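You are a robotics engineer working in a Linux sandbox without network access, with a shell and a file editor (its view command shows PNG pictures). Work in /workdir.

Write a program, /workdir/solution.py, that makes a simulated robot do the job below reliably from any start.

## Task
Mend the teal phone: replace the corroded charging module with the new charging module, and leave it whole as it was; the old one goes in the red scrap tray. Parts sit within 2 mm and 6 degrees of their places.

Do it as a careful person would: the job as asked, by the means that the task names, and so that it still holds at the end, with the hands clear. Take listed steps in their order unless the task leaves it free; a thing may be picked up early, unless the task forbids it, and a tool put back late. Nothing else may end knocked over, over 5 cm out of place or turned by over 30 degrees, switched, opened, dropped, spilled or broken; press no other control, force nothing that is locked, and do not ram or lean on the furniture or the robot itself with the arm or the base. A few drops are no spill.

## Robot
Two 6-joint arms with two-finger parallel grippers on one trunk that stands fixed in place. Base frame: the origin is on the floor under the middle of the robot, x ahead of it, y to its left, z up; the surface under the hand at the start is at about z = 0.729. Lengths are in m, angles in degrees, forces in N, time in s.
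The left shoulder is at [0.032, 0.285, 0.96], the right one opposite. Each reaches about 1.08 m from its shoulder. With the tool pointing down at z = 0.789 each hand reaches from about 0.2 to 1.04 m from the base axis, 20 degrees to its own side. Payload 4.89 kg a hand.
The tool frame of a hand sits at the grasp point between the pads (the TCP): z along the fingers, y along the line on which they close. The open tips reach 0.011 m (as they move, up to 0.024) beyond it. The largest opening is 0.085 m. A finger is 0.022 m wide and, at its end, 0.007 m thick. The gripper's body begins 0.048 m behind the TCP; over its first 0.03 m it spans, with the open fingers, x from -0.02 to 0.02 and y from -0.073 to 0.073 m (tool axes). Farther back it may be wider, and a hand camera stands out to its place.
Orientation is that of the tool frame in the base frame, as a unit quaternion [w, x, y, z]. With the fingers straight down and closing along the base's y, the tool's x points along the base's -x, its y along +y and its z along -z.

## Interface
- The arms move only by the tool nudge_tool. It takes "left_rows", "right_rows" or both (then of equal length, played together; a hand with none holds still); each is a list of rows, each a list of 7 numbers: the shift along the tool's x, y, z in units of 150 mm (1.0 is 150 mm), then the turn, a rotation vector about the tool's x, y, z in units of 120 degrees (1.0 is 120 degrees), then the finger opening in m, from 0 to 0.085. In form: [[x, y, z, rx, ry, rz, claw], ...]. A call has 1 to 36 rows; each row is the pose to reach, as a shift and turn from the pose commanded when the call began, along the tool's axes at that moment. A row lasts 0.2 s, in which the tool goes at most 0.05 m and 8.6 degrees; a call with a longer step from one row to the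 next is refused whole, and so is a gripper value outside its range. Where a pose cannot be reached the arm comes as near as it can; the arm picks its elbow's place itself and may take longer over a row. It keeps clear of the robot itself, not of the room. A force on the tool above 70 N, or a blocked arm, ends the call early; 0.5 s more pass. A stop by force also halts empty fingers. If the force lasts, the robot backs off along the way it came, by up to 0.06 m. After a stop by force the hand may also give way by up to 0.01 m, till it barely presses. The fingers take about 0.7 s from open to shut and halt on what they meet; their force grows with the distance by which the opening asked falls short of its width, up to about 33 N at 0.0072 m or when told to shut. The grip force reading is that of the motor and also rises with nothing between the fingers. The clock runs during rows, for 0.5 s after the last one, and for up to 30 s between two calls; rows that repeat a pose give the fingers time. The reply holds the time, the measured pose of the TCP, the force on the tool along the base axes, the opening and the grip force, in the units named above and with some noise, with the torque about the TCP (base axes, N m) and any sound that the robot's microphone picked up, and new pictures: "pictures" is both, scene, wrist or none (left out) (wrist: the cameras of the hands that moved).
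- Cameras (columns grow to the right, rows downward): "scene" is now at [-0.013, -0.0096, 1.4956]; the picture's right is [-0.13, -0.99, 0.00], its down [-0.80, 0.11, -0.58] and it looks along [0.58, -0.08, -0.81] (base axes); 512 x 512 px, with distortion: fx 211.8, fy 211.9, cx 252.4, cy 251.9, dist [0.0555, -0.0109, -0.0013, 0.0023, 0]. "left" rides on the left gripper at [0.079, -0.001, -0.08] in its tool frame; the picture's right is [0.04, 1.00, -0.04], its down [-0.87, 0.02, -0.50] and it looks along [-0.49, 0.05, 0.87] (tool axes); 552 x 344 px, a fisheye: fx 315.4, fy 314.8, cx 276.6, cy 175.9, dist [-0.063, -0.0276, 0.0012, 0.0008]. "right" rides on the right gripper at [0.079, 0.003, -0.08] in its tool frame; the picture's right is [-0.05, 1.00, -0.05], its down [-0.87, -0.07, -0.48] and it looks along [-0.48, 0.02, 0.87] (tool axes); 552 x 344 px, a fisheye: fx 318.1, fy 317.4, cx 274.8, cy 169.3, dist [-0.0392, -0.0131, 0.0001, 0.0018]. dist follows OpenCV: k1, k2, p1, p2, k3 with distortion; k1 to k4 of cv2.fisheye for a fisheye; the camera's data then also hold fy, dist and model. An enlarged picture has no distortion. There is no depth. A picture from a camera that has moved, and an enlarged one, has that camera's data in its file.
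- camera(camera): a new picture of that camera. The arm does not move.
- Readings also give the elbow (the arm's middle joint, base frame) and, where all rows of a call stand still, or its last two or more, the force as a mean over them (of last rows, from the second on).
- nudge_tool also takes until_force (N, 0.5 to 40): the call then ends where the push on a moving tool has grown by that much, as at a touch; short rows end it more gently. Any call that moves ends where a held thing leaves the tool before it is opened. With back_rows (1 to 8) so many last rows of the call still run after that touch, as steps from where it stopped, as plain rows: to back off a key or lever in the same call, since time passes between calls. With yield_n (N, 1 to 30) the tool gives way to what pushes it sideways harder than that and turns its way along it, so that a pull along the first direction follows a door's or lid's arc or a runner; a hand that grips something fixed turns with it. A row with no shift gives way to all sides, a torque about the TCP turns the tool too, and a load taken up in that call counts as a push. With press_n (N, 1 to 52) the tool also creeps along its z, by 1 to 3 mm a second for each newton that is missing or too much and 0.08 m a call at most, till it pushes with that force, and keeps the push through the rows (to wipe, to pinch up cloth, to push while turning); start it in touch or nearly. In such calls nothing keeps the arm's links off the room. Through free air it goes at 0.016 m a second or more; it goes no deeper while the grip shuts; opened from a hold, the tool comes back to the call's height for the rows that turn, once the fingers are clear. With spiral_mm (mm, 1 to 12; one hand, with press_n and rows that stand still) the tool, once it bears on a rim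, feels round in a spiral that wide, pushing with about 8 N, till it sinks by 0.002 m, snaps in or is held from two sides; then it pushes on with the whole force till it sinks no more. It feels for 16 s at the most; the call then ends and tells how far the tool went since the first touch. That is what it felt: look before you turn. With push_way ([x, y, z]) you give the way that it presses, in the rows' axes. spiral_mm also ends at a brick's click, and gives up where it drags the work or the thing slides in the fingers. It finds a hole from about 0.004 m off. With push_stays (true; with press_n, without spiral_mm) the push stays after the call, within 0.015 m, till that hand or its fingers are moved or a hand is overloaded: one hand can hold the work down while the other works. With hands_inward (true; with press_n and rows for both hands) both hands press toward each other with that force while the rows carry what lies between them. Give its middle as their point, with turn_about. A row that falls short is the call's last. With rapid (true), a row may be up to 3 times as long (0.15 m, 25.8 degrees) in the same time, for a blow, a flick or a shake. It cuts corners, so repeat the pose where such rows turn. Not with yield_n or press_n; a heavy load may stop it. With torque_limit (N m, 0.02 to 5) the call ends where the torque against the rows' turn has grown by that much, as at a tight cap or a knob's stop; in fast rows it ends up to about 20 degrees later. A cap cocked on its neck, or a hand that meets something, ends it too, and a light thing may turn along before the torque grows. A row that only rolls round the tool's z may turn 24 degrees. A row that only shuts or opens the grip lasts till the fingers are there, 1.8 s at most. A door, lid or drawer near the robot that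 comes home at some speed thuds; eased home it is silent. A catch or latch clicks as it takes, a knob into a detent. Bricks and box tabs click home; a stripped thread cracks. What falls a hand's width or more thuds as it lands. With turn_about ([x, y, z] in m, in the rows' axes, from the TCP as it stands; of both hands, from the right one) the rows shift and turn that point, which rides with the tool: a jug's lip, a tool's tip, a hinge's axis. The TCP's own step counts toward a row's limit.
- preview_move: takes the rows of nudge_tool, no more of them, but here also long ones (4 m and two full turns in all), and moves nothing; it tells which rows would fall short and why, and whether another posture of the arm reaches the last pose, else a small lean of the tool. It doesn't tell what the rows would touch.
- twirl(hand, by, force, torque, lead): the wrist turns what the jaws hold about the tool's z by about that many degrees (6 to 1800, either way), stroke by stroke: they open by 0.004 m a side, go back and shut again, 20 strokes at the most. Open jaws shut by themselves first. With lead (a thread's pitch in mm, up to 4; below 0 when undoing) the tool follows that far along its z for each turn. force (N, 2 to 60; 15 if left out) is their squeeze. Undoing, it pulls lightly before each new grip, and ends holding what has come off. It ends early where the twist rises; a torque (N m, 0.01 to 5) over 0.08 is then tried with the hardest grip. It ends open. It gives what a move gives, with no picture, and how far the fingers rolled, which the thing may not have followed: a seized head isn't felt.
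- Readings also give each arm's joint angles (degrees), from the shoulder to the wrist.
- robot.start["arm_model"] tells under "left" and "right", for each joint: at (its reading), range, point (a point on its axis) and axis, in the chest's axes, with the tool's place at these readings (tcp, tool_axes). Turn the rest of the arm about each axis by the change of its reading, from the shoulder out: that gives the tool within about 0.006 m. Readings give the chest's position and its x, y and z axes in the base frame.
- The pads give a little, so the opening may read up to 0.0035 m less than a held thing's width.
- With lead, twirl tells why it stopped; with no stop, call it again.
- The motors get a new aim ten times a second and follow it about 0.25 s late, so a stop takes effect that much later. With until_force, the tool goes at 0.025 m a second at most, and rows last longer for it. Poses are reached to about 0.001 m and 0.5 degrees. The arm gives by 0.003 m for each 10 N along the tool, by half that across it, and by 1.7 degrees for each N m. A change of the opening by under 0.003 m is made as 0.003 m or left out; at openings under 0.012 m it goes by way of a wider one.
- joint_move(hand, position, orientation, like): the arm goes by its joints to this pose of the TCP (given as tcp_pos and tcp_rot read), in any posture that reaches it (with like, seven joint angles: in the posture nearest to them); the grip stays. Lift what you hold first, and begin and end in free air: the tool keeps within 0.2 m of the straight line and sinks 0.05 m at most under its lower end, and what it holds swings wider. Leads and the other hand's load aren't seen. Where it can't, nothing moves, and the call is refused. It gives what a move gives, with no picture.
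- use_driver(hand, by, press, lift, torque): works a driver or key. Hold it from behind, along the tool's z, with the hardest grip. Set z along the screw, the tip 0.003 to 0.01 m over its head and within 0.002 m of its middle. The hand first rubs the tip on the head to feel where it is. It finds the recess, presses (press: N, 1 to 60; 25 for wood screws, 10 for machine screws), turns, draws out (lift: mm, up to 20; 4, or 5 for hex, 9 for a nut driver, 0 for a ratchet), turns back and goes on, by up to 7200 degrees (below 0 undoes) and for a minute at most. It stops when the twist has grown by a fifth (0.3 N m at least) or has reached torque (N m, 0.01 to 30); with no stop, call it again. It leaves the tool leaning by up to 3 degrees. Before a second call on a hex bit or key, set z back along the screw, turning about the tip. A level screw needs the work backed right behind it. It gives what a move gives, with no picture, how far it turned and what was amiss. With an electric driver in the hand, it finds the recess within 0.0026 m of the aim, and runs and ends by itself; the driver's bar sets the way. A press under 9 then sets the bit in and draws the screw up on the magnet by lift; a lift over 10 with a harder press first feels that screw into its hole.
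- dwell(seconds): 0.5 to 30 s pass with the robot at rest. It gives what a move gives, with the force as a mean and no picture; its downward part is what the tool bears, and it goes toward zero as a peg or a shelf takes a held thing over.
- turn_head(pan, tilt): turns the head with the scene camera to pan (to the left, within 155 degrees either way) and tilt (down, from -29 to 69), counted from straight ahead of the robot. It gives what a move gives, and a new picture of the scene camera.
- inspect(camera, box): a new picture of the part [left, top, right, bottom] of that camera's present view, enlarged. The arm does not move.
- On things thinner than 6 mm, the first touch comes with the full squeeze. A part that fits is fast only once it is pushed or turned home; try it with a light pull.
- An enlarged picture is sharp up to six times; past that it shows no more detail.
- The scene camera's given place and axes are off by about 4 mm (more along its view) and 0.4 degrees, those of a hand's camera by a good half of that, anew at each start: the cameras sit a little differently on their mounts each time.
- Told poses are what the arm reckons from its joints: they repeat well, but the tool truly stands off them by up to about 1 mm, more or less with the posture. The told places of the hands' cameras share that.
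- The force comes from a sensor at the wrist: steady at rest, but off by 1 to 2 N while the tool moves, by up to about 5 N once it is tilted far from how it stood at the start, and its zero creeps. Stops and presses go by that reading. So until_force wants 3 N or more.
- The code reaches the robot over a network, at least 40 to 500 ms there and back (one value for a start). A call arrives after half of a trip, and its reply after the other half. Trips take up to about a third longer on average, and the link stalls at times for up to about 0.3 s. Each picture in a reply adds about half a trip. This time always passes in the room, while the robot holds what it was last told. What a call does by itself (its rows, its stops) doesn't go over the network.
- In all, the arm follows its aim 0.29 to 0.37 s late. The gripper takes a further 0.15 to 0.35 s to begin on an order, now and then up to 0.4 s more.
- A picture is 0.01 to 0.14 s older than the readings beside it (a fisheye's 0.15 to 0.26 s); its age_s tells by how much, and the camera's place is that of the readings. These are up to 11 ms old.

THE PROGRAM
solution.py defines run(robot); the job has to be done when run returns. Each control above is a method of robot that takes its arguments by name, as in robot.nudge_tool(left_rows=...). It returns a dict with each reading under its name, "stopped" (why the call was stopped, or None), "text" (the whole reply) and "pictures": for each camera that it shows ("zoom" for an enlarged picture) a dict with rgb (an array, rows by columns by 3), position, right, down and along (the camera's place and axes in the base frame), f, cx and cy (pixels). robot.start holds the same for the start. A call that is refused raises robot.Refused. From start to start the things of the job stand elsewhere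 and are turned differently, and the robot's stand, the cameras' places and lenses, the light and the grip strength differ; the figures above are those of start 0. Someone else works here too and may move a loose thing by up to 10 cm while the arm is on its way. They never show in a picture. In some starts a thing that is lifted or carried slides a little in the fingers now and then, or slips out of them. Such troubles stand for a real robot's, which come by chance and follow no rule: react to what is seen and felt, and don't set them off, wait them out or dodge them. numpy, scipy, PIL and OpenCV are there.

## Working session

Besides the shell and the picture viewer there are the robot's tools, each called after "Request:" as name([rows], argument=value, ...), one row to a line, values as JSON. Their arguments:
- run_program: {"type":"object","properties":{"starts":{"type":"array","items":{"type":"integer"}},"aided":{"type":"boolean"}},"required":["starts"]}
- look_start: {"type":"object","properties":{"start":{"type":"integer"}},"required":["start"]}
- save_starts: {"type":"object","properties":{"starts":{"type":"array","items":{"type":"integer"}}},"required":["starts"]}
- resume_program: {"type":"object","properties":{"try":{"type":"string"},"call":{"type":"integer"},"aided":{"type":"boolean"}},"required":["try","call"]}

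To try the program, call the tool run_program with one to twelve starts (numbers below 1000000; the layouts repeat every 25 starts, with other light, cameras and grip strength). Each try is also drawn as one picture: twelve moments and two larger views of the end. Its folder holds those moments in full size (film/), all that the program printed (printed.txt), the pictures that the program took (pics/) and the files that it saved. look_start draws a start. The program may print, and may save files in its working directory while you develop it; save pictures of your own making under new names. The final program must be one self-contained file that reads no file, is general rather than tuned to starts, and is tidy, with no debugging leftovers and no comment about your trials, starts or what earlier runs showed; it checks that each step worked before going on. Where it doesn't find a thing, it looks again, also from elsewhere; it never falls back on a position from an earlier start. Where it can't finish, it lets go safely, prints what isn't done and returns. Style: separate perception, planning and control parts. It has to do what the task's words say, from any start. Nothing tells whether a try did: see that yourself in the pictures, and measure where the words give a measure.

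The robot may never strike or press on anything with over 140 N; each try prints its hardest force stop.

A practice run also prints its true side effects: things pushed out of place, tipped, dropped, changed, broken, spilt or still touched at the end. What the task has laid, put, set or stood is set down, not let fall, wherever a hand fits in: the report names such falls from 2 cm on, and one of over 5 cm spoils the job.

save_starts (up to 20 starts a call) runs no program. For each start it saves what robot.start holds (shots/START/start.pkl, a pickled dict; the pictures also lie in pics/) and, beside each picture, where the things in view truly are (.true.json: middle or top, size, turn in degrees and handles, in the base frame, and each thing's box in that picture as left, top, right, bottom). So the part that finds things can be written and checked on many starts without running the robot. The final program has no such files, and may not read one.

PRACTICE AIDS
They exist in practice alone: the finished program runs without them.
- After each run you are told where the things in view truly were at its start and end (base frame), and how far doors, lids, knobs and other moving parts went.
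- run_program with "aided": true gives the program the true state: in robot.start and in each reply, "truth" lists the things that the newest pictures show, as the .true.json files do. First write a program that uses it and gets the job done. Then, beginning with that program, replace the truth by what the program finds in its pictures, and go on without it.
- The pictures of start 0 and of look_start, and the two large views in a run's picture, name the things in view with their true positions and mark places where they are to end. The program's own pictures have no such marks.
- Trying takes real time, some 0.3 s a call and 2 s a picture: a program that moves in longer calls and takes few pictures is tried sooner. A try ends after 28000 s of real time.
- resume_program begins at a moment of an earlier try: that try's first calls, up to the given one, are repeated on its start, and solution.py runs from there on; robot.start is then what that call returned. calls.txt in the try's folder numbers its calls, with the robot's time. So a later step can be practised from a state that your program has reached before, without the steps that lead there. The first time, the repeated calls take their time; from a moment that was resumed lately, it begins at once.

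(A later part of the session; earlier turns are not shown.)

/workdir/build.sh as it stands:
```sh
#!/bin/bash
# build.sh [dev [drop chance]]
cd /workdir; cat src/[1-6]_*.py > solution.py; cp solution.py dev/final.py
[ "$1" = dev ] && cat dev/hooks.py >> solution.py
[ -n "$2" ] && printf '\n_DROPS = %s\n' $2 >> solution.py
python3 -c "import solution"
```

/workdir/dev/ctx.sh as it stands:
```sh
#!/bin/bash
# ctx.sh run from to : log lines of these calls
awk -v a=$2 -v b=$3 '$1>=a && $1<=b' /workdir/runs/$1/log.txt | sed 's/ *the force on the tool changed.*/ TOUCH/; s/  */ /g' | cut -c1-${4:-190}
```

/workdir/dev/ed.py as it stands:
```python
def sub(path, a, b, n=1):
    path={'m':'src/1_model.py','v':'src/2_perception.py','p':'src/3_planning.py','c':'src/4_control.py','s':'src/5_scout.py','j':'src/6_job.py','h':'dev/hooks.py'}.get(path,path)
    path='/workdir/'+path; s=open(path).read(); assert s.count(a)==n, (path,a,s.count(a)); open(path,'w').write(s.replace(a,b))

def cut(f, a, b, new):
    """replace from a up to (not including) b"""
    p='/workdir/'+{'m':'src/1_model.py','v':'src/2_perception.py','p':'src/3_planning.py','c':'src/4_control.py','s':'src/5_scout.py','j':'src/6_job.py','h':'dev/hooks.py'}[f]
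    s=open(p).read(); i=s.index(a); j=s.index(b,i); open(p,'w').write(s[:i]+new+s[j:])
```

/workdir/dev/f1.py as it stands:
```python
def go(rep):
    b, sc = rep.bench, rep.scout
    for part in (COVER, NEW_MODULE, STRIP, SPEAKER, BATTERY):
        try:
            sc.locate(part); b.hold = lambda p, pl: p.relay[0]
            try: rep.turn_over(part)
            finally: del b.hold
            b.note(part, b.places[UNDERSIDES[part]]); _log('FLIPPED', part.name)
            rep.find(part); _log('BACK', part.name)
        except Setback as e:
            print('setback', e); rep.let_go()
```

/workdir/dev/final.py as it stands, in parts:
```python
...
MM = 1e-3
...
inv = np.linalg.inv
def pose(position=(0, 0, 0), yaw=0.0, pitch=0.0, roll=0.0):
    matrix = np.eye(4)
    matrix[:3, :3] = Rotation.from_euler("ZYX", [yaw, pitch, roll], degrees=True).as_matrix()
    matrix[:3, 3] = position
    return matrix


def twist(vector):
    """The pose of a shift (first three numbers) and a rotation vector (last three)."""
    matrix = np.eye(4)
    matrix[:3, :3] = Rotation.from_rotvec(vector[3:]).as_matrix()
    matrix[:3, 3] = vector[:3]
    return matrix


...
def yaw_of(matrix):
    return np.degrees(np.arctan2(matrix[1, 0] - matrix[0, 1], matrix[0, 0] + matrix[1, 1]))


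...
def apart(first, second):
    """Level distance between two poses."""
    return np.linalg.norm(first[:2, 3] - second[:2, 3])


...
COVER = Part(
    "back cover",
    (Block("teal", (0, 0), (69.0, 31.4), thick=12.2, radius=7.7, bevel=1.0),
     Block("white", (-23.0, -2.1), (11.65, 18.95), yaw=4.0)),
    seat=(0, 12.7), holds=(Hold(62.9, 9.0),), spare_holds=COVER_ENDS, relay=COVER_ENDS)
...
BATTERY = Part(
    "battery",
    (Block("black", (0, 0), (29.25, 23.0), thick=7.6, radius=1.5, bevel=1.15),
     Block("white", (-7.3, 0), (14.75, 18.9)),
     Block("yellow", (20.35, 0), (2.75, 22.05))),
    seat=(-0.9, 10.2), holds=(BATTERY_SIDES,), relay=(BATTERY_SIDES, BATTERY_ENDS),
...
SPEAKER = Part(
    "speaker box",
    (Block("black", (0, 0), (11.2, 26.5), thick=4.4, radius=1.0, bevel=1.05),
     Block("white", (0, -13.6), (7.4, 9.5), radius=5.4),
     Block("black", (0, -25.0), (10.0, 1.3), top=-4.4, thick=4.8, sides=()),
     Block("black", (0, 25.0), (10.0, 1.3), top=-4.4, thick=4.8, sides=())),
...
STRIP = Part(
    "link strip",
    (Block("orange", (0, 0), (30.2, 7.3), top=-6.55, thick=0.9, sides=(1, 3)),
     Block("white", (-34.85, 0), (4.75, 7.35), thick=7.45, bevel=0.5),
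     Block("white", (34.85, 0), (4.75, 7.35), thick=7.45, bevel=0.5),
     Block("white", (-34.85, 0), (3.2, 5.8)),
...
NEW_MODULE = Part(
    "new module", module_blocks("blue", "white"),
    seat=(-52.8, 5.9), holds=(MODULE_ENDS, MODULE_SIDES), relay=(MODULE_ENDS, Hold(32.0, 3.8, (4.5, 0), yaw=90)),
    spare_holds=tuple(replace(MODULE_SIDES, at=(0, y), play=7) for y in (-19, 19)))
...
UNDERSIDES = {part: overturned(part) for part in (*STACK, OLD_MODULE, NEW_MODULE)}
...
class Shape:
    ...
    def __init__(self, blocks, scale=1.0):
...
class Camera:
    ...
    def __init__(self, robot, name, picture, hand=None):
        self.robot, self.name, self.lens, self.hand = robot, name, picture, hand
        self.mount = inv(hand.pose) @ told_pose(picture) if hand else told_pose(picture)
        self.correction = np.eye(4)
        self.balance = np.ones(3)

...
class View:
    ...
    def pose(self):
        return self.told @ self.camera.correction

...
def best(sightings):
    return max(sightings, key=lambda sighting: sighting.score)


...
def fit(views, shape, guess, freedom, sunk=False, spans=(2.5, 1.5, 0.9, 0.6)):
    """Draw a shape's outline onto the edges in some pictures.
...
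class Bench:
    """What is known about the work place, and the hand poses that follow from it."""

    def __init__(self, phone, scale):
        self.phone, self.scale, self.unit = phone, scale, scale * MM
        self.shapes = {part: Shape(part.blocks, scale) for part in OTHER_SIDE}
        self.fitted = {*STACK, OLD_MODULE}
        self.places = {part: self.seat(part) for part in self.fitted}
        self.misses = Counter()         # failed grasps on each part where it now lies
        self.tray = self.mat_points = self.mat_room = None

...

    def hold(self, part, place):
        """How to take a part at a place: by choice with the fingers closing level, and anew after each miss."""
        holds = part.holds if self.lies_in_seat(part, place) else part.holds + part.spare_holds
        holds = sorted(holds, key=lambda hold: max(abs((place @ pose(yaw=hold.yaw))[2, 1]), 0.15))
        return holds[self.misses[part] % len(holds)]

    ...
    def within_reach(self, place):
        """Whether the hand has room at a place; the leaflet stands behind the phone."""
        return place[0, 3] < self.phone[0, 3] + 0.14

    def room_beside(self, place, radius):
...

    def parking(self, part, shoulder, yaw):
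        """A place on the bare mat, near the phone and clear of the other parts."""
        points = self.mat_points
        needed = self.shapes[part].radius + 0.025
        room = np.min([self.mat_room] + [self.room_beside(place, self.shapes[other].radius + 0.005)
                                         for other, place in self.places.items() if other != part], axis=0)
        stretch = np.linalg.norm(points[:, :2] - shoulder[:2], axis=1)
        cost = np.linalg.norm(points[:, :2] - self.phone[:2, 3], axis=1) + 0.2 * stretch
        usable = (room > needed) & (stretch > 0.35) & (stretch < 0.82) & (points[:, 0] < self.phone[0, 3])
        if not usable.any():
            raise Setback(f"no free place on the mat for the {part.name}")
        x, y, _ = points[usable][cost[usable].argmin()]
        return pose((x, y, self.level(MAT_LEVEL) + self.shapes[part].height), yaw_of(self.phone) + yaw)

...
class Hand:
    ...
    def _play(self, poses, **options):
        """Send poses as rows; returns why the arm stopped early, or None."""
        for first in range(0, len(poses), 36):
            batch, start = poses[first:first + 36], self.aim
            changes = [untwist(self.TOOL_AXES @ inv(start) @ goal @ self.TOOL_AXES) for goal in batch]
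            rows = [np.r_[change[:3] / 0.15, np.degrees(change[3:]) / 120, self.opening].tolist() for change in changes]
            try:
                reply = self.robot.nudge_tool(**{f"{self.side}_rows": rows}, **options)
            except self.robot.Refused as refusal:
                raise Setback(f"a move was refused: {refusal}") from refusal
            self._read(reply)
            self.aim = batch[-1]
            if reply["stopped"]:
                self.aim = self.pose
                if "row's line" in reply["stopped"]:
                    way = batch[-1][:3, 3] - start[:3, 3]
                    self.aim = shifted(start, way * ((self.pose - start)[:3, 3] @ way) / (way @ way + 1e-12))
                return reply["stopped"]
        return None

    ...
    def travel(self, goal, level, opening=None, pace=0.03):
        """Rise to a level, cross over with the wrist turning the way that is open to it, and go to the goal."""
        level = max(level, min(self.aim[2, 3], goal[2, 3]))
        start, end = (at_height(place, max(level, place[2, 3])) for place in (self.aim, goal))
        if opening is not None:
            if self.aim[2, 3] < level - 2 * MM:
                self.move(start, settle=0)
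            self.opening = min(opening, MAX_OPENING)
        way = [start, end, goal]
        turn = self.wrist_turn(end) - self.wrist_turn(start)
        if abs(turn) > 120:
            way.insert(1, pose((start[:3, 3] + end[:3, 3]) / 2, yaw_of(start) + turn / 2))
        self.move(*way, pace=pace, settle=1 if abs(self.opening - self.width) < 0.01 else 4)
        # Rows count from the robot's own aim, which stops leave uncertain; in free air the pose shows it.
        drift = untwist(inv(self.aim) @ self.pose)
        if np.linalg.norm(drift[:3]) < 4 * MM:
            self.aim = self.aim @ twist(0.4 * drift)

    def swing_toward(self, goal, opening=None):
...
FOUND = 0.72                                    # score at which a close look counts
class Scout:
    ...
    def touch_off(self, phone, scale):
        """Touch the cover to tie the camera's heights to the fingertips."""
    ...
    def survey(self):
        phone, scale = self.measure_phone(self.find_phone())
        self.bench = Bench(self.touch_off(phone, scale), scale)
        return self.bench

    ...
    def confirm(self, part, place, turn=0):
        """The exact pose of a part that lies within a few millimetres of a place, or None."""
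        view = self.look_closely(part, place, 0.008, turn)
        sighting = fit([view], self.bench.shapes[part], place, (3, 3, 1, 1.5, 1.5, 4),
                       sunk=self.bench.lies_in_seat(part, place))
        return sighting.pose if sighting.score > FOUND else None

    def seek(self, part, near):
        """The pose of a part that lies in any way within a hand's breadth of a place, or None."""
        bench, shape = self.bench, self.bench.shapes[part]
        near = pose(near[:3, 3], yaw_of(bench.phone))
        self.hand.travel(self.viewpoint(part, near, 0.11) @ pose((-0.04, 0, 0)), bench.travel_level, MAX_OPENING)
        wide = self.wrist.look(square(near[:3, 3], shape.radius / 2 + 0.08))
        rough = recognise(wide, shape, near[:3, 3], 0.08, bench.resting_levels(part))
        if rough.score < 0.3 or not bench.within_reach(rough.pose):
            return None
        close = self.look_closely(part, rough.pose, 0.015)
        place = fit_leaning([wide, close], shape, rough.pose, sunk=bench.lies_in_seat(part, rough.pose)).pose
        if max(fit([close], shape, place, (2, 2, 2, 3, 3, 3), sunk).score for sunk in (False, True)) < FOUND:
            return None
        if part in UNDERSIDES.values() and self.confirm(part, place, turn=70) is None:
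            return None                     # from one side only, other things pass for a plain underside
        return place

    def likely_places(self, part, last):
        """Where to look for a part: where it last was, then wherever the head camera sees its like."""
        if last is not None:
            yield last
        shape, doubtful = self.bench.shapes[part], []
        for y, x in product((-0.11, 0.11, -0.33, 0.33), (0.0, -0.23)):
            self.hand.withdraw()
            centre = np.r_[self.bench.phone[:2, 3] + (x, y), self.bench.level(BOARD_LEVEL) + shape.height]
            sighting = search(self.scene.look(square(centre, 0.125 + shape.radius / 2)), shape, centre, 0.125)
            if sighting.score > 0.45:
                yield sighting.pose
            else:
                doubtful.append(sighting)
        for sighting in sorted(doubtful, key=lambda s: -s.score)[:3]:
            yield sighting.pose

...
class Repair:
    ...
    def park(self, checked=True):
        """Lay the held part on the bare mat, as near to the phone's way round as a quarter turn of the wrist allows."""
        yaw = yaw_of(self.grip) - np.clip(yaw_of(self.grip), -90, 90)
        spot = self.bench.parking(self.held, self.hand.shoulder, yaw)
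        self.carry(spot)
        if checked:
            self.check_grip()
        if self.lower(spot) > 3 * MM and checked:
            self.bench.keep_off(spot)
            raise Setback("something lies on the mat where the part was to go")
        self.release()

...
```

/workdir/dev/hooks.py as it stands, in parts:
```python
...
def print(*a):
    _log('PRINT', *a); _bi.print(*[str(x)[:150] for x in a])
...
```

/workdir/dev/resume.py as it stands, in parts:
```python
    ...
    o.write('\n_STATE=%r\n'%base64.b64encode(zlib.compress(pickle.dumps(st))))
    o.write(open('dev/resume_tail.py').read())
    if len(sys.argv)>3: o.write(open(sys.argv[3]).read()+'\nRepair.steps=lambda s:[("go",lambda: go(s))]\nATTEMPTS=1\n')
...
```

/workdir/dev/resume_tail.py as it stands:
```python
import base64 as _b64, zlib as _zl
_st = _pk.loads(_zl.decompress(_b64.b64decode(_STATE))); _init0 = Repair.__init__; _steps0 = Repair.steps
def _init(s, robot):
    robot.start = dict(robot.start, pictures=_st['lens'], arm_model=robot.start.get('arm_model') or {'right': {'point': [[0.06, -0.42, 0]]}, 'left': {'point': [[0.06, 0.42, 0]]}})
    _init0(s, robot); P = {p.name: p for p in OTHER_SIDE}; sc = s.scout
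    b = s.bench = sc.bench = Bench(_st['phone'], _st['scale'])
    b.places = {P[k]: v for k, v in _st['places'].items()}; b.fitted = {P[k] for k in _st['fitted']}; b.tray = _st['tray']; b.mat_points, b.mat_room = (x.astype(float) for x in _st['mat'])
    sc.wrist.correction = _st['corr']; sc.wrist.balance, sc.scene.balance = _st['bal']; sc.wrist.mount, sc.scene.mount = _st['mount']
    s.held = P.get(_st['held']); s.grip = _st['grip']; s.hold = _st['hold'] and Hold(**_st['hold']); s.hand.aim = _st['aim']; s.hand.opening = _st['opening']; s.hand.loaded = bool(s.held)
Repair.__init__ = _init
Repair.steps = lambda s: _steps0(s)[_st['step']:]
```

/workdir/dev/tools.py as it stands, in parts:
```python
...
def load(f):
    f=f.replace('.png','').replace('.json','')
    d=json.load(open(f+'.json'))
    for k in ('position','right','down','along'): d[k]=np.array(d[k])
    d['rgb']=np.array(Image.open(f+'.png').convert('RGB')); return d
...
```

```bash
cd /workdir && dev/ctx.sh 023_start0 270 292 | grep " mv"; python3 - <<'E'
import pickle
st,C=pickle.load(open('/workdir/runs/023_start0/calls.pkl','rb'))
for i in range(270,293):
    n,k,r=C[i-1]
    if n=='nudge_tool': print(i,len(k.get('right_rows',[])),r['right_joint angles'],r['stopped'],[l for l in r['text'].splitlines() if not l.startswith(('left_','right_','chest','head','time','truth'))][:3])
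E
```

```text
270 787.6 mv tip (73.4 -332.6 286.7 | 17.6 0.1 0.2) err [ 0.4 0.3 -0.2] w 69.2/69.3 g 0 f [ 0.2 0.2 -0.6] 
272 794.4 mv tip (-279.3 139.8 101.0 | -0.2 -0.0 0.0) err [-1.01 -0.96 0.32] w 85.1/85.0 g 0 f [ 0.8 -0.3 -0.5] 
274 802.5 mv tip (-235.4 140.9 28.0 | -179.6 -0.1 0.1) err [-0.56 -0.18 0.32] w 69.2/69.3 g 0 f [ 0.4 0.5 -0.7] 
276 809.9 mv tip (-30.7 -13.0 101.4 | 0.1 -0.2 0.3) err [-0.36 -0.13 -0.08] w 85.1/85.0 g 0 f [ 0.1 0.6 -0.7] 
278 815.6 mv tip (-7.0 22.3 33.5 | -92.0 -0.2 0.1) err [0.26 0.22 0.23] w 69.2/69.3 g 0 f [ 0.4 -0.5 -0.1] 
280 819.3 mv tip (-22.4 235.6 91.5 | -13.3 -0.1 0.0) err [ 9.24 35.99 9.82] w 85.1/85.0 g 0 f [ 0.7 -0.4 -0.3] 
282 827.7 mv tip (11.0 225.4 26.6 | -180.0 -0.0 -0.1) err [12.93 43.08 9.2 ] w 69.2/69.3 g 0 f [ 0.5 -0.1 -0.3] 
284 835.2 mv tip (-218.8 -33.8 91.3 | -13.6 0.1 0.2) err [ 62.36 -21.11 10.02] w 85.1/85.0 g 0 f [ 0.5 0. -0.8] 
286 839.3 mv tip (-151.6 -21.2 25.9 | -13.6 0.1 0.2) err [62.31 -5.03 10.03] w 69.2/69.3 g 0 f [ 0.1 0. -0.6] 
288 843.6 mv tip (-295.3 165.1 85.2 | -13.6 -0.1 0.1) err [ 13.14 -29.8 9.19] w 85.1/85.0 g 0 f [ 0.8 -0.3 -0.6] 
290 847.4 mv tip (-255.1 155.4 19.1 | -13.6 -0.1 0.1) err [ 16.94 -21.18 9.22] w 69.2/69.3 g 0 f [ 0.3 -0.1 -0.4] 
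292 850.7 mv tip (-256.3 155.5 19.1 | 56.3 -0.1 0.1) err [ 17.12 -20.9 9.22] w 69.2/69.3 g 0 f [ 0.2 0.2 -0.9] 
270 4 [-1.7, 4.4, 0.0, 97.6, 101.9, 89.8, -1.7] None ["right joints allow a turn about the tool's z of: [170.0, -170.0]"]
272 27 [54.0, 41.9, 0.0, 73.1, 115.0, 90.0, 71.8] None ["right joints allow a turn about the tool's z of: [100.0, -240.0]"]
274 30 [50.8, 47.5, 0.0, 73.7, 121.0, 89.9, -111.9] None ["right joints allow a turn about the tool's z of: [280.0, -60.0]"]
276 29 [30.2, 34.1, 0.0, 86.8, 121.2, 89.9, 47.6] None ["right joints allow a turn about the tool's z of: [120.0, -220.0]"]
278 18 [30.8, 43.8, 0.0, 79.9, 123.6, 90.3, 140.4] None ["right joints allow a turn about the tool's z of: [30.0, -310.0]"]
280 18 [40.6, 79.5, 0.0, 1.1, 80.7, 90.1, 71.5] None ['right hand out of reach, approached as far as the arm can: row 12 (row 12: joint 3 at its end (1 is at the shoulder); short by 0.017 m and 6.0 degrees)', "right joints allow a turn about the tool's z of: [100.0, -240.0]"]
282 31 [38.4, 79.0, 0.0, 10.8, 89.9, 89.9, -123.9] None ["right joints allow a turn about the tool's z of: [290.0, -50.0]"]
284 31 [43.0, 24.1, 0.0, 104.9, 129.2, 90.0, 74.3] None ["right joints allow a turn about the tool's z of: [100.0, -250.0]"]
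286 10 [38.2, 33.2, 0.0, 101.3, 134.6, 89.9, 69.4] None ["right joints allow a turn about the tool's z of: [100.0, -240.0]"]
288 15 [55.8, 45.9, 0.0, 68.3, 114.3, 90.1, 87.0] None ["right joints allow a turn about the tool's z of: [80.0, -260.0]"]
290 9 [52.7, 49.4, 0.0, 71.6, 121.1, 90.1, 83.9] None ["right joints allow a turn about the tool's z of: [90.0, -250.0]"]
292 12 [52.7, 49.3, 0.0, 71.8, 121.3, 89.9, 14.0] None ["right joints allow a turn about the tool's z of: [160.0, -190.0]"]
```

```bash
cd /workdir && python3 - <<'E'
import json,glob,pickle,numpy as np
np.set_printoptions(precision=3,suppress=True)
for s in list(range(10))+[25,26,27,52]:
    st=pickle.load(open(f'shots/{s}/start.pkl','rb')); f=glob.glob(f'shots/{s}/**/*scene*.true.json',recursive=True)[0]
    T=json.load(open(f)); T=T if isinstance(T,list) else T.get('things',T); T={t['name']:np.array(t.get('centre',t.get('top'))) for t in T}
    sh={k:np.add(st['chest position'],st['arm_model'][k]['point'][0]) for k in ('left','right')}
    print(s,T['phone body'],*[(n[:6],np.array([np.linalg.norm((T[n]-sh[k])[:2]) for k in ('right','left')])) for n in ('phone body','red scrap tray','charging module') if n in T])
for r in sorted(glob.glob('runs/01[68]*')+glob.glob('runs/020*')):
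    st,C=pickle.load(open(r+'/calls.pkl','rb'))
    print(r,min(c[2]['right_joint angles'][3] for c in C if 'right_joint angles' in c[2]),[i+1 for i,c in enumerate(C) if 'out of reach' in c[2]['text'] or 'short by' in c[2]['text']])
E
```

```text
0 [0.61  0.039 0.76 ] ('phone ', array([0.716, 0.669])) ('red sc', array([0.616, 0.847])) ('chargi', array([0.62 , 0.706]))
1 [ 0.671 -0.045  0.765] ('phone ', array([0.717, 0.768])) ('red sc', array([0.625, 0.938])) ('chargi', array([0.605, 0.784]))
2 [0.656 0.053 0.755] ('phone ', array([0.761, 0.7  ])) ('red sc', array([0.686, 0.872])) ('chargi', array([0.635, 0.74 ]))
3 [0.69  0.018 0.768] ('phone ', array([0.767, 0.747])) ('red sc', array([0.676, 0.892])) ('chargi', array([0.663, 0.777]))
4 [0.61  0.043 0.766] ('phone ', array([0.719, 0.667])) ('red sc', array([0.616, 0.838])) ('chargi', array([0.597, 0.725]))
5 [ 0.729 -0.086  0.751] ('phone ', array([0.748, 0.839])) ('red sc', array([0.696, 1.027])) ('chargi', array([0.635, 0.881]))
6 [0.631 0.03  0.758] ('phone ', array([0.727, 0.692])) ('red sc', array([0.688, 0.862])) ('chargi', array([0.639, 0.748]))
7 [ 0.644 -0.036  0.755] ('phone ', array([0.699, 0.741])) ('red sc', array([0.606, 0.885])) ('chargi', array([0.597, 0.773]))
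8 [ 0.675 -0.054  0.754] ('phone ', array([0.716, 0.776])) ('red sc', array([0.646, 0.933])) ('chargi', array([0.595, 0.797]))
9 [0.64  0.074 0.757] ('phone ', array([0.762, 0.675])) ('red sc', array([0.725, 0.855])) ('chargi', array([0.676, 0.727]))
25 [0.61  0.039 0.76 ] ('phone ', array([0.716, 0.669])) ('red sc', array([0.616, 0.847])) ('chargi', array([0.62 , 0.706]))
26 [ 0.671 -0.045  0.765] ('phone ', array([0.717, 0.768])) ('red sc', array([0.625, 0.937])) ('chargi', array([0.605, 0.784]))
27 [0.656 0.053 0.755] ('phone ', array([0.761, 0.7  ])) ('red sc', array([0.686, 0.872])) ('chargi', array([0.635, 0.74 ]))
52 [0.656 0.053 0.755] ('phone ', array([0.761, 0.7  ])) ('red sc', array([0.686, 0.872])) ('chargi', array([0.635, 0.74 ]))
runs/016_start1 61.6 []
runs/016_start4 59.4 []
runs/016_start5 49.9 []
runs/016_start7 70.3 []
runs/018_start0 69.3 []
runs/018_start2 47.6 []
runs/018_start3 44.5 []
runs/018_start4 59.1 []
runs/018_start5 49.7 []
runs/018_start6 58.1 []
runs/018_start8 59.6 []
runs/018_start9 51.8 []
runs/020_start25 69.3 []
runs/020_start26 61.3 []
runs/020_start27 21.3 []
runs/020_start28 16.8 []
runs/020_start31 57.5 []
runs/020_start32 70.3 []
```

```bash
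cd /workdir && PYTHONPATH=dev python3 - <<'E'
from ed import sub,cut
sub('c','''            self.aim = batch[-1]
''','''            self.aim = self.pose if "as far as the arm can" in reply["text"] else batch[-1]
''')
sub('c','''        if np.linalg.norm(drift[:3]) < 4 * MM:
            self.aim = self.aim @ twist(0.4 * drift)
''','''        slight = np.linalg.norm(drift[:3]) < 4 * MM and np.linalg.norm(drift[3:]) < np.radians(3)
        self.aim = self.aim @ twist(0.4 * drift) if slight else self.pose
''')
sub('p','''    def __init__(self, phone, scale):
        self.phone, self.scale, self.unit = phone, scale, scale * MM
''','''    def __init__(self, phone, scale, shoulder):
        self.phone, self.scale, self.unit, self.shoulder = phone, scale, scale * MM, shoulder
''')
sub('p','''        """Whether the hand has room at a place; the leaflet stands behind the phone."""
        return place[0, 3] < self.phone[0, 3] + 0.14
''','''        """Whether the hand gets to a place and has room there; the leaflet stands behind the phone."""
        return apart(place, pose(self.shoulder)) < 0.9 and place[0, 3] < self.phone[0, 3] + 0.14
''')
sub('p','def parking(self, part, shoulder, yaw)','def parking(self, part, yaw)')
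sub('p','points[:, :2] - shoulder[:2]','points[:, :2] - self.shoulder[:2]')
sub('j','self.held, self.hand.shoulder, yaw','self.held, yaw')
sub('s','Bench(self.touch_off(phone, scale), scale)','Bench(self.touch_off(phone, scale), scale, self.hand.shoulder)')
sub('s','''        near = pose(near[:3, 3], yaw_of(bench.phone))
''','''        if not bench.within_reach(near):
            return None
        near = pose(near[:3, 3], yaw_of(bench.phone))
''')
cut('s','        if max(fit([close]','    def likely_places','''        sighting = best(fit([close], shape, place, (2, 2, 1.5, 3, 3, 3), sunk)
                        for sunk in {False, bench.over_phone(place)})
        if sighting.score < FOUND:
            return None
        if part in UNDERSIDES.values() and self.confirm(part, sighting.pose, turn=70) is None:
            return None                     # from one side only, other things pass for a plain underside
        return sighting.pose

''')
sub('p','''    def hold(self''','''    def over_phone(self, place):
        return (np.abs(inv(self.phone) @ place)[:2, 3] < np.multiply(COVER.blocks[0].half, self.unit)).all()

    def hold(self''')
sub('dev/resume_tail.py',"_st['scale'])","_st['scale'], s.hand.shoulder)")
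sub('dev/f1.py',"(COVER, NEW_MODULE, STRIP, SPEAKER, BATTERY)","(NEW_MODULE, SPEAKER, BATTERY)")
E
python3 dev/resume.py runs/018_start0 90 dev/f1.py
```

```text
step 7 fit the new module held None
```

Request:
resume_program(try="018_start0", call=90, aided=true)

```text
start 0: the program ran to its end; ended at 939 s after 333 calls; force stops 0; side effects: none; picture: runs/024_start0/film.png
truly, at the start (base frame, m): phone body middle [0.61, 0.039, 0.76], turned -108.0 degrees; charging module middle [0.57, -0.068, 0.746], turned -83.0 degrees; teal back cover middle [0.61, 0.039, 0.764], turned -108.0 degrees; scrap top [0.636, -0.201, 0.741], turned 148.0 degrees; red scrap tray middle [0.636, -0.201, 0.747], turned 148.0 degrees; phone holder middle [0.61, 0.039, 0.747], turned -108.0 degrees; port repair parts board middle [0.63, 0.058, 0.736], turned -91.0 degrees; port repair leaflet middle [0.898, 0.04, 0.862], turned -94.0 degrees
truly, at the end (base frame, m): phone body middle [0.61, 0.039, 0.76], turned -108.0 degrees; charging module middle [0.439, 0.236, 0.731], turned -108.0 degrees; link strip middle [0.327, -0.121, 0.733], turned -108.0 degrees; speaker box middle [0.268, -0.034, 0.733], turned -107.0 degrees; flat battery middle [0.421, 0.148, 0.733], turned -108.0 degrees; teal back cover middle [0.397, 0.004, 0.735], turned -108.0 degrees; corroded charging module middle [0.639, -0.206, 0.743], turned -125.0 degrees; scrap top [0.636, -0.201, 0.741], turned 148.0 degrees; red scrap tray middle [0.636, -0.201, 0.747], turned 148.0 degrees
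The phone is mended and the corroded module lies in the scrap tray.
```

```bash
cd /workdir && grep -B1 -E "BACK" runs/024_start0/log.txt | sed 's/  */ /g' | cut -c1-200; grep -c "\-seek" runs/024_start0/log.txt; cp -r src old/src_024; ./build.sh dev 0.8
```

```text
106 404.4 fit new module [25] score 0.97 seat (-175.0 136.7 -29.5 | -0.1 0.3 -0.2) chg (-0.0 0.0 0.2 | 0.0 0.2 0.1) vs truth [-0.17 0.84 0.28] yaw 0.3 tilt 0
106 404.4 BACK new module
--
232 701.1 fit speaker box [60] score 0.96 seat (-251.1 -173.0 -29.6 | 0.1 -0.4 -0.2) chg (-0.2 1.2 -1.0 | -0.2 -0.7 0.1) vs truth [0.15 0.08 0.34] yaw -0.6 tilt 0
232 701.1 BACK speaker box
--
332 933.6 fit battery [82] score 0.95 seat (-212.0 47.1 -30.9 | -0.4 -0.0 -0.1) chg (1.1 0.3 -1.7 | -0.3 -0.1 -0.0) vs truth [ 0.59 0.35 -0.45] yaw -0.0 tilt 0
332 933.6 BACK battery
22
```

Request:
run_program(starts=[50,51,52,53,54,55,56,57,58,59], aided=true)

```text
start 50: the program ran to its end; ended at 462 s after 208 calls; force stops 0; side effects: none; picture: runs/025_start50/film.png
truly, at the start (base frame, m): phone body middle [0.61, 0.039, 0.76], turned -108.0 degrees; charging module middle [0.57, -0.068, 0.746], turned -83.0 degrees; teal back cover middle [0.61, 0.039, 0.764], turned -108.0 degrees; scrap top [0.636, -0.201, 0.741], turned 148.0 degrees; red scrap tray middle [0.636, -0.201, 0.747], turned 148.0 degrees; port repair parts board middle [0.63, 0.058, 0.736], turned -91.0 degrees; phone holder middle [0.61, 0.039, 0.747], turned -108.0 degrees; port repair leaflet middle [0.898, 0.04, 0.862], turned -94.0 degrees
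truly, at the end (base frame, m): 
Trying again: TEST DROP: the held thing left the tool
Trying again: TEST DROP: the held thing left the tool
Trying again: TEST DROP: the held thing left the tool
Trying again: the fingers do not get down beside the overturned link strip
Trying again: the fingers do not get down beside the overturned link strip
Trying again: the fingers do not get down beside the overturned link strip
Trying again: the fingers do not get down beside the overturned link strip
Trying again: the fingers do not get down beside the overturned link strip
Trying again: the fingers do not get down beside the overturned link strip
Stopped: the fingers do not get down beside the overturned link strip. Not done: take out the link strip; put the corroded module in the scrap tray; f

start 51: the program ran to its end; ended at 673 s after 332 calls; force stops 0; side effects: none; picture: runs/025_start51/film.png
truly, at the start (base frame, m): phone body middle [0.671, -0.045, 0.765], turned -90.0 degrees; charging module middle [0.6, -0.148, 0.752], turned -95.0 degrees; teal back cover middle [0.671, -0.045, 0.769], turned -90.0 degrees; scrap top [0.671, -0.291, 0.746], turned 170.0 degrees; red scrap tray middle [0.671, -0.291, 0.752], turned 170.0 degrees; port repair parts board middle [0.673, -0.022, 0.742], turned -95.0 degrees; phone holder middle [0.671, -0.045, 0.752], turned -90.0 degrees
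truly, at the end (base frame, m): phone body middle [0.671, -0.045, 0.765], turned -90.0 degrees; charging module middle [0.624, -0.045, 0.766], turned -90.0 degrees; link strip middle [0.615, -0.111, 0.746], turned -90.0 degrees; speaker box middle [0.458, -0.203, 0.739], turned -90.0 degrees; flat battery middle [0.469, 0.061, 0.738], turned -90.0 degrees; teal back cover middle [0.421, -0.074, 0.74], turned -90.0 degrees; corroded charging module middle [0.676, -0.296, 0.748], turned -99.0 degrees; scrap top [0.672, -0.291, 0.746], turned 170.0 degrees; red scrap tray middle [0.672, -0.291, 0.752], turned 170.0 degrees; phone holder middle [0.671, -0.045, 0.752], turned -90.0 degrees; port repair parts board middle [0.673, -0.022, 0.742], turned -95.0 degrees; label feeder middle [0.594, 0.719, 0.772], turned -101.0 degrees
Trying again: TEST DROP: the held thing left the tool
Trying again: TEST DROP: the held thing left the tool
Trying again: TEST DROP: the held thing left the tool
Trying again: the fingers do not get down beside the link strip
Trying again: the fingers did not close on the corroded module
Trying again: TEST DROP: the held thing left the tool
Trying again: the fingers did not close on the corroded module
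Trying again: the fingers do not get down beside the corroded module
Trying again: TEST DROP: the held thing left the tool
Trying again: the fingers do not get down beside the link strip
Trying again: the fingers do not get down beside the link strip
Trying again: the fingers do not get down beside the link strip
Trying again: the fingers do not get down beside the link strip
Trying again: the fingers do not get down beside the link strip
Trying again: the fingers do not get down beside the link strip
Stopped: the fingers do not get down beside the link strip. Not done: fit the link strip; fit the speaker box; fit the battery; fit the back cover; se

start 52: the program ran to its end; ended at 927 s after 524 calls; force stops 0; side effects: none; picture: runs/025_start52/film.png
truly, at the start (base frame, m): phone body middle [0.656, 0.053, 0.755], turned -78.0 degrees; charging module middle [0.6, -0.086, 0.741], turned -86.0 degrees; teal back cover middle [0.656, 0.053, 0.758], turned -78.0 degrees; scrap top [0.7, -0.172, 0.735], turned 151.0 degrees; red scrap tray middle [0.7, -0.172, 0.741], turned 151.0 degrees; phone holder middle [0.656, 0.053, 0.741], turned -78.0 degrees; port repair parts board middle [0.652, 0.052, 0.731], turned -86.0 degrees; port repair leaflet middle [0.919, 0.07, 0.856], turned -83.0 degrees
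truly, at the end (base frame, m): phone body middle [0.656, 0.053, 0.755], turned -78.0 degrees; charging module middle [0.609, 0.043, 0.755], turned -78.0 degrees; teal back cover middle [0.656, 0.053, 0.758], turned -78.0 degrees; corroded charging module middle [0.704, -0.177, 0.737], turned -120.0 degrees; scrap top [0.7, -0.172, 0.735], turned 151.0 degrees; red scrap tray middle [0.7, -0.172, 0.741], turned 151.0 degrees
Trying again: TEST DROP: the held thing left the tool
Trying again: TEST DROP: the held thing left the tool
Trying again: TEST DROP: the held thing left the tool
Trying again: TEST DROP: the held thing left the tool
Trying again: TEST DROP: the held thing left the tool
Trying again: TEST DROP: the held thing left the tool
Trying again: the fingers did not close on the new module
Trying again: TEST DROP: the held thing left the tool
Trying again: TEST DROP: the held thing left the tool
Trying again: TEST DROP: the held thing left the tool
Trying again: TEST DROP: the held thing left the tool
The phone is mended and the corroded module lies in the scrap tray.

start 53: the program ran to its end; ended at 1101 s after 573 calls; force stops 0; side effects: none; picture: runs/025_start53/film.png
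truly, at the start (base frame, m): phone body middle [0.69, 0.018, 0.768], turned -81.0 degrees; charging module middle [0.639, -0.098, 0.756], turned -115.0 degrees; teal back cover middle [0.69, 0.018, 0.772], turned -81.0 degrees; scrap top [0.7, -0.202, 0.75], turned -52.0 degrees; red scrap tray middle [0.7, -0.202, 0.756], turned -52.0 degrees; phone holder middle [0.69, 0.018, 0.755], turned -81.0 degrees; port repair parts board middle [0.695, 0.033, 0.746], turned -87.0 degrees
truly, at the end (base frame, m): phone body middle [0.69, 0.018, 0.768], turned -81.0 degrees; charging module middle [0.646, 0.012, 0.769], turned -81.0 degrees; link strip middle [0.689, 0.018, 0.77], turned -82.0 degrees; speaker box middle [0.576, 0.045, 0.757], turned -100.0 degrees; flat battery middle [0.503, -0.142, 0.742], turned -82.0 degrees; teal back cover middle [0.458, -0.013, 0.744], turned -81.0 degrees; corroded charging module middle [0.703, -0.205, 0.752], turned -140.0 degrees; scrap top [0.7, -0.202, 0.75], turned -52.0 degrees; red scrap tray middle [0.7, -0.202, 0.756], turned -52.0 degrees
Trying again: TEST DROP: the held thing left the tool
Trying again: TEST DROP: the held thing left the tool
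Trying again: TEST DROP: the held thing left the tool
Trying again: TEST DROP: the held thing left the tool
Trying again: the fingers did not close on the link strip
Trying again: the fingers did not close on the link strip
Trying again: TEST DROP: the held thing left the tool
Trying again: the fingers do not get down beside the corroded module
Trying again: the fingers did not close on the corroded module
Trying again: the fingers do not get down beside the corroded module
Trying again: TEST DROP: the held thing left the tool
Trying again: TEST DROP: the held thing left the tool
Trying again: the fingers do not get down beside the overturned speaker box
Trying again: the fingers do not get down beside the overturned speaker box
Trying again: the fingers did not close on the overturned speaker box
Trying again: the fingers do not get down beside the overturned speaker box
Trying again: the fingers did not close on the overturned speaker box
Trying again: the speaker box is not to be seen
Stopped: the fingers do not get down beside the overturned speaker box. Not done: fit the speaker box; fit the battery; fit the back cover; see that t

start 54: the program ran to its end; ended at 1005 s after 508 calls; force stops 0; side effects: none; picture: runs/025_start54/film.png
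truly, at the start (base frame, m): phone body middle [0.61, 0.043, 0.766], turned -72.0 degrees; charging module middle [0.564, -0.101, 0.753], turned -92.0 degrees; teal back cover middle [0.61, 0.043, 0.769], turned -72.0 degrees; scrap top [0.633, -0.192, 0.747], turned -91.0 degrees; red scrap tray middle [0.633, -0.192, 0.753], turned -91.0 degrees; phone holder middle [0.61, 0.043, 0.753], turned -72.0 degrees; port repair parts board middle [0.629, 0.032, 0.743], turned -92.0 degrees; port repair leaflet middle [0.902, 0.03, 0.868], turned -91.0 degrees
truly, at the end (base frame, m): phone body middle [0.611, 0.043, 0.766], turned -72.0 degrees; charging module middle [0.566, 0.029, 0.767], turned -72.0 degrees; teal back cover middle [0.611, 0.043, 0.769], turned -72.0 degrees; corroded charging module middle [0.631, -0.195, 0.749], turned -180.0 degrees; scrap top [0.633, -0.192, 0.747], turned -91.0 degrees; red scrap tray middle [0.633, -0.192, 0.753], turned -91.0 degrees
Trying again: TEST DROP: the held thing left the tool
Trying again: TEST DROP: the held thing left the tool
Trying again: TEST DROP: the held thing left the tool
Trying again: TEST DROP: the held thing left the tool
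Trying again: the fingers did not close on the link strip
Trying again: TEST DROP: the held thing left the tool
Trying again: the new module has shifted in the fingers
Trying again: TEST DROP: the held thing left the tool
Trying again: TEST DROP: the held thing left the tool
Trying again: TEST DROP: the held thing left the tool
Trying again: TEST DROP: the held thing left the tool
The phone is mended and the corroded module lies in the scrap tray.

start 55: the program ran to its end; ended at 846 s after 435 calls; force stops 0; side effects: none; picture: runs/025_start55/film.png
truly, at the start (base frame, m): phone body middle [0.729, -0.086, 0.751], turned -75.0 degrees; charging module middle [0.664, -0.222, 0.738], turned 105.0 degrees; teal back cover middle [0.729, -0.086, 0.754], turned -75.0 degrees; scrap top [0.751, -0.34, 0.732], turned -171.0 degrees; red scrap tray middle [0.751, -0.34, 0.738], turned -171.0 degrees; phone holder middle [0.729, -0.086, 0.738], turned -75.0 degrees; port repair parts board middle [0.738, -0.101, 0.728], turned -94.0 degrees
truly, at the end (base frame, m): phone body middle [0.729, -0.086, 0.751], turned -75.0 degrees; charging module middle [0.685, -0.098, 0.752], turned -75.0 degrees; teal back cover middle [0.729, -0.086, 0.754], turned -75.0 degrees; corroded charging module middle [0.745, -0.332, 0.734], turned 89.0 degrees; scrap top [0.751, -0.34, 0.732], turned -171.0 degrees; red scrap tray middle [0.751, -0.34, 0.738], turned -171.0 degrees; phone holder middle [0.729, -0.086, 0.738], turned -75.0 degrees; port repair parts board middle [0.738, -0.101, 0.728], turned -94.0 degrees
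Trying again: TEST DROP: the held thing left the tool
Trying again: TEST DROP: the held thing left the tool
Trying again: TEST DROP: the held thing left the tool
Trying again: TEST DROP: the held thing left the tool
Trying again: the fingers do not get down beside the new module
Trying again: TEST DROP: the held thing left the tool
Trying again: TEST DROP: the held thing left the tool
The phone is mended and the corroded module lies in the scrap tray.

start 56: the program ran to its end; ended at 1060 s after 582 calls; force stops 0; side effects: none; picture: runs/025_start56/film.png
truly, at the start (base frame, m): phone body middle [0.631, 0.03, 0.758], turned -75.0 degrees; charging module middle [0.607, -0.09, 0.743], turned -102.0 degrees; teal back cover middle [0.631, 0.03, 0.761], turned -75.0 degrees; scrap top [0.697, -0.16, 0.737], turned 32.0 degrees; red scrap tray middle [0.697, -0.16, 0.743], turned 32.0 degrees; phone holder middle [0.631, 0.03, 0.744], turned -75.0 degrees; port repair parts board middle [0.657, 0.043, 0.733], turned -86.0 degrees
truly, at the end (base frame, m): phone body middle [0.631, 0.03, 0.758], turned -75.0 degrees; charging module middle [0.607, -0.09, 0.743], turned -102.0 degrees; link strip middle [0.341, -0.157, 0.73], turned -75.0 degrees; speaker box middle [0.437, 0.115, 0.73], turned -75.0 degrees; flat battery middle [0.453, -0.158, 0.729], turned -75.0 degrees; teal back cover middle [0.402, -0.019, 0.732], turned -75.0 degrees; corroded charging module middle [0.687, -0.146, 0.761], turned 128.0 degrees; scrap top [0.697, -0.16, 0.737], turned 32.0 degrees; red scrap tray middle [0.697, -0.16, 0.743], turned 32.0 degrees
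Trying again: TEST DROP: the held thing left the tool
Trying again: TEST DROP: the held thing left the tool
Trying again: TEST DROP: the held thing left the tool
Trying again: TEST DROP: the held thing left the tool
Trying again: the corroded module is not to be seen
Trying again: the corroded module is not to be seen
Trying again: the corroded module is not to be seen
Trying again: the corroded module is not to be seen
Trying again: the corroded module is not to be seen
Trying again: the corroded module is not to be seen
Stopped: the corroded module is not to be seen. Not done: put the corroded module in the scrap tray; fit the new module; fit the link strip; fit the s

start 57: the program ran to its end; ended at 978 s after 515 calls; force stops 0; side effects: none; picture: runs/025_start57/film.png
truly, at the start (base frame, m): phone body middle [0.644, -0.036, 0.755], turned -102.0 degrees; charging module middle [0.589, -0.144, 0.741], turned -93.0 degrees; teal back cover middle [0.644, -0.036, 0.758], turned -102.0 degrees; scrap top [0.641, -0.247, 0.735], turned 4.0 degrees; red scrap tray middle [0.641, -0.247, 0.741], turned 4.0 degrees; phone holder middle [0.644, -0.036, 0.742], turned -102.0 degrees; port repair parts board middle [0.658, -0.02, 0.732], turned -93.0 degrees; port repair leaflet middle [0.93, -0.088, 0.857], turned -92.0 degrees
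truly, at the end (base frame, m): phone body middle [0.644, -0.036, 0.755], turned -102.0 degrees; charging module middle [0.598, -0.026, 0.756], turned -102.0 degrees; teal back cover middle [0.644, -0.036, 0.758], turned -102.0 degrees; corroded charging module middle [0.639, -0.24, 0.737], turned 90.0 degrees; scrap top [0.642, -0.246, 0.735], turned 4.0 degrees; red scrap tray middle [0.642, -0.246, 0.741], turned 4.0 degrees; phone holder middle [0.644, -0.036, 0.742], turned -102.0 degrees; port repair parts board middle [0.658, -0.02, 0.732], turned -93.0 degrees
Trying again: TEST DROP: the held thing left the tool
Trying again: TEST DROP: the held thing left the tool
Trying again: TEST DROP: the held thing left the tool
Trying again: TEST DROP: the held thing left the tool
Trying again: the fingers do not get down beside the link strip
Trying again: TEST DROP: the held thing left the tool
Trying again: TEST DROP: the held thing left the tool
Trying again: TEST DROP: the held thing left the tool
Trying again: TEST DROP: the held thing left the tool
Trying again: TEST DROP: the held thing left the tool
Trying again: TEST DROP: the held thing left the tool
The phone is mended and the corroded module lies in the scrap tray.

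start 58: the program ran to its end; ended at 1088 s after 540 calls; force stops 0; side effects: none; picture: runs/025_start58/film.png
truly, at the start (base frame, m): phone body middle [0.675, -0.054, 0.754], turned -76.0 degrees; charging module middle [0.599, -0.167, 0.741], turned -89.0 degrees; teal back cover middle [0.675, -0.054, 0.758], turned -76.0 degrees; scrap top [0.688, -0.27, 0.735], turned 99.0 degrees; red scrap tray middle [0.688, -0.27, 0.741], turned 99.0 degrees; port repair parts board middle [0.671, -0.04, 0.731], turned -93.0 degrees; phone holder middle [0.675, -0.054, 0.741], turned -76.0 degrees
truly, at the end (base frame, m): phone body middle [0.675, -0.053, 0.754], turned -76.0 degrees; charging module middle [0.599, -0.166, 0.741], turned -89.0 degrees; link strip middle [0.56, -0.173, 0.746], turned 16.0 degrees; speaker box middle [0.459, -0.215, 0.728], turned -76.0 degrees; flat battery middle [0.464, 0.05, 0.727], turned -76.0 degrees; teal back cover middle [0.419, -0.085, 0.729], turned -76.0 degrees; corroded charging module middle [0.63, -0.065, 0.755], turned -76.0 degrees; scrap top [0.688, -0.27, 0.735], turned 99.0 degrees; red scrap tray middle [0.688, -0.27, 0.741], turned 99.0 degrees; phone holder middle [0.675, -0.053, 0.741], turned -76.0 degrees; port repair parts board middle [0.671, -0.04, 0.731], turned -93.0 degrees
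Trying again: TEST DROP: the held thing left the tool
Trying again: TEST DROP: the held thing left the tool
Trying again: TEST DROP: the held thing left the tool
Trying again: the link strip is not to be seen
Trying again: the link strip is not to be seen
Trying again: the link strip is not to be seen
Trying again: the link strip is not to be seen
Trying again: the link strip is not to be seen
Trying again: the link strip is not to be seen
Stopped: the link strip is not to be seen. Not done: take out the link strip; put the corroded module in the scrap tray; fit the new module; fit the l

start 59: the program ran to its end; ended at 1193 s after 631 calls; force stops 0; side effects: none; picture: runs/025_start59/film.png
truly, at the start (base frame, m): phone body middle [0.64, 0.074, 0.757], turned -92.0 degrees; charging module middle [0.621, -0.042, 0.743], turned -75.0 degrees; teal back cover middle [0.64, 0.074, 0.76], turned -92.0 degrees; scrap top [0.721, -0.122, 0.737], turned -103.0 degrees; red scrap tray middle [0.721, -0.122, 0.743], turned -103.0 degrees; port repair leaflet middle [0.931, 0.137, 0.859], turned -86.0 degrees; port repair parts board middle [0.666, 0.088, 0.733], turned -83.0 degrees; phone holder middle [0.64, 0.074, 0.743], turned -92.0 degrees
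truly, at the end (base frame, m): phone body middle [0.64, 0.074, 0.757], turned -91.0 degrees; charging module middle [0.593, 0.075, 0.757], turned -91.0 degrees; teal back cover middle [0.64, 0.074, 0.76], turned -92.0 degrees; corroded charging module middle [0.716, -0.128, 0.74], turned 160.0 degrees; scrap top [0.721, -0.122, 0.737], turned -103.0 degrees; red scrap tray middle [0.721, -0.122, 0.743], turned -103.0 degrees
Trying again: TEST DROP: the held thing left the tool
Trying again: TEST DROP: the held thing left the tool
Trying again: TEST DROP: the held thing left the tool
Trying again: the corroded module is not to be seen
Trying again: TEST DROP: the held thing left the tool
Trying again: the fingers did not close on the new module
Trying again: the fingers do not get down beside the new module
Trying again: stopped in row 13 (right hand): the held thing left the tool; the commanded pose is now the measured one
Trying again: TEST DROP: the held thing left the tool
Trying again: the fingers do not get down beside the link strip
Trying again: TEST DROP: the held thing left the tool
Trying again: TEST DROP: the held thing left the tool
Trying again: TEST DROP: the held thing left the tool
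Trying again: the corroded module is not to be seen
The phone is mended and the corroded module lies in the scrap tray.
```

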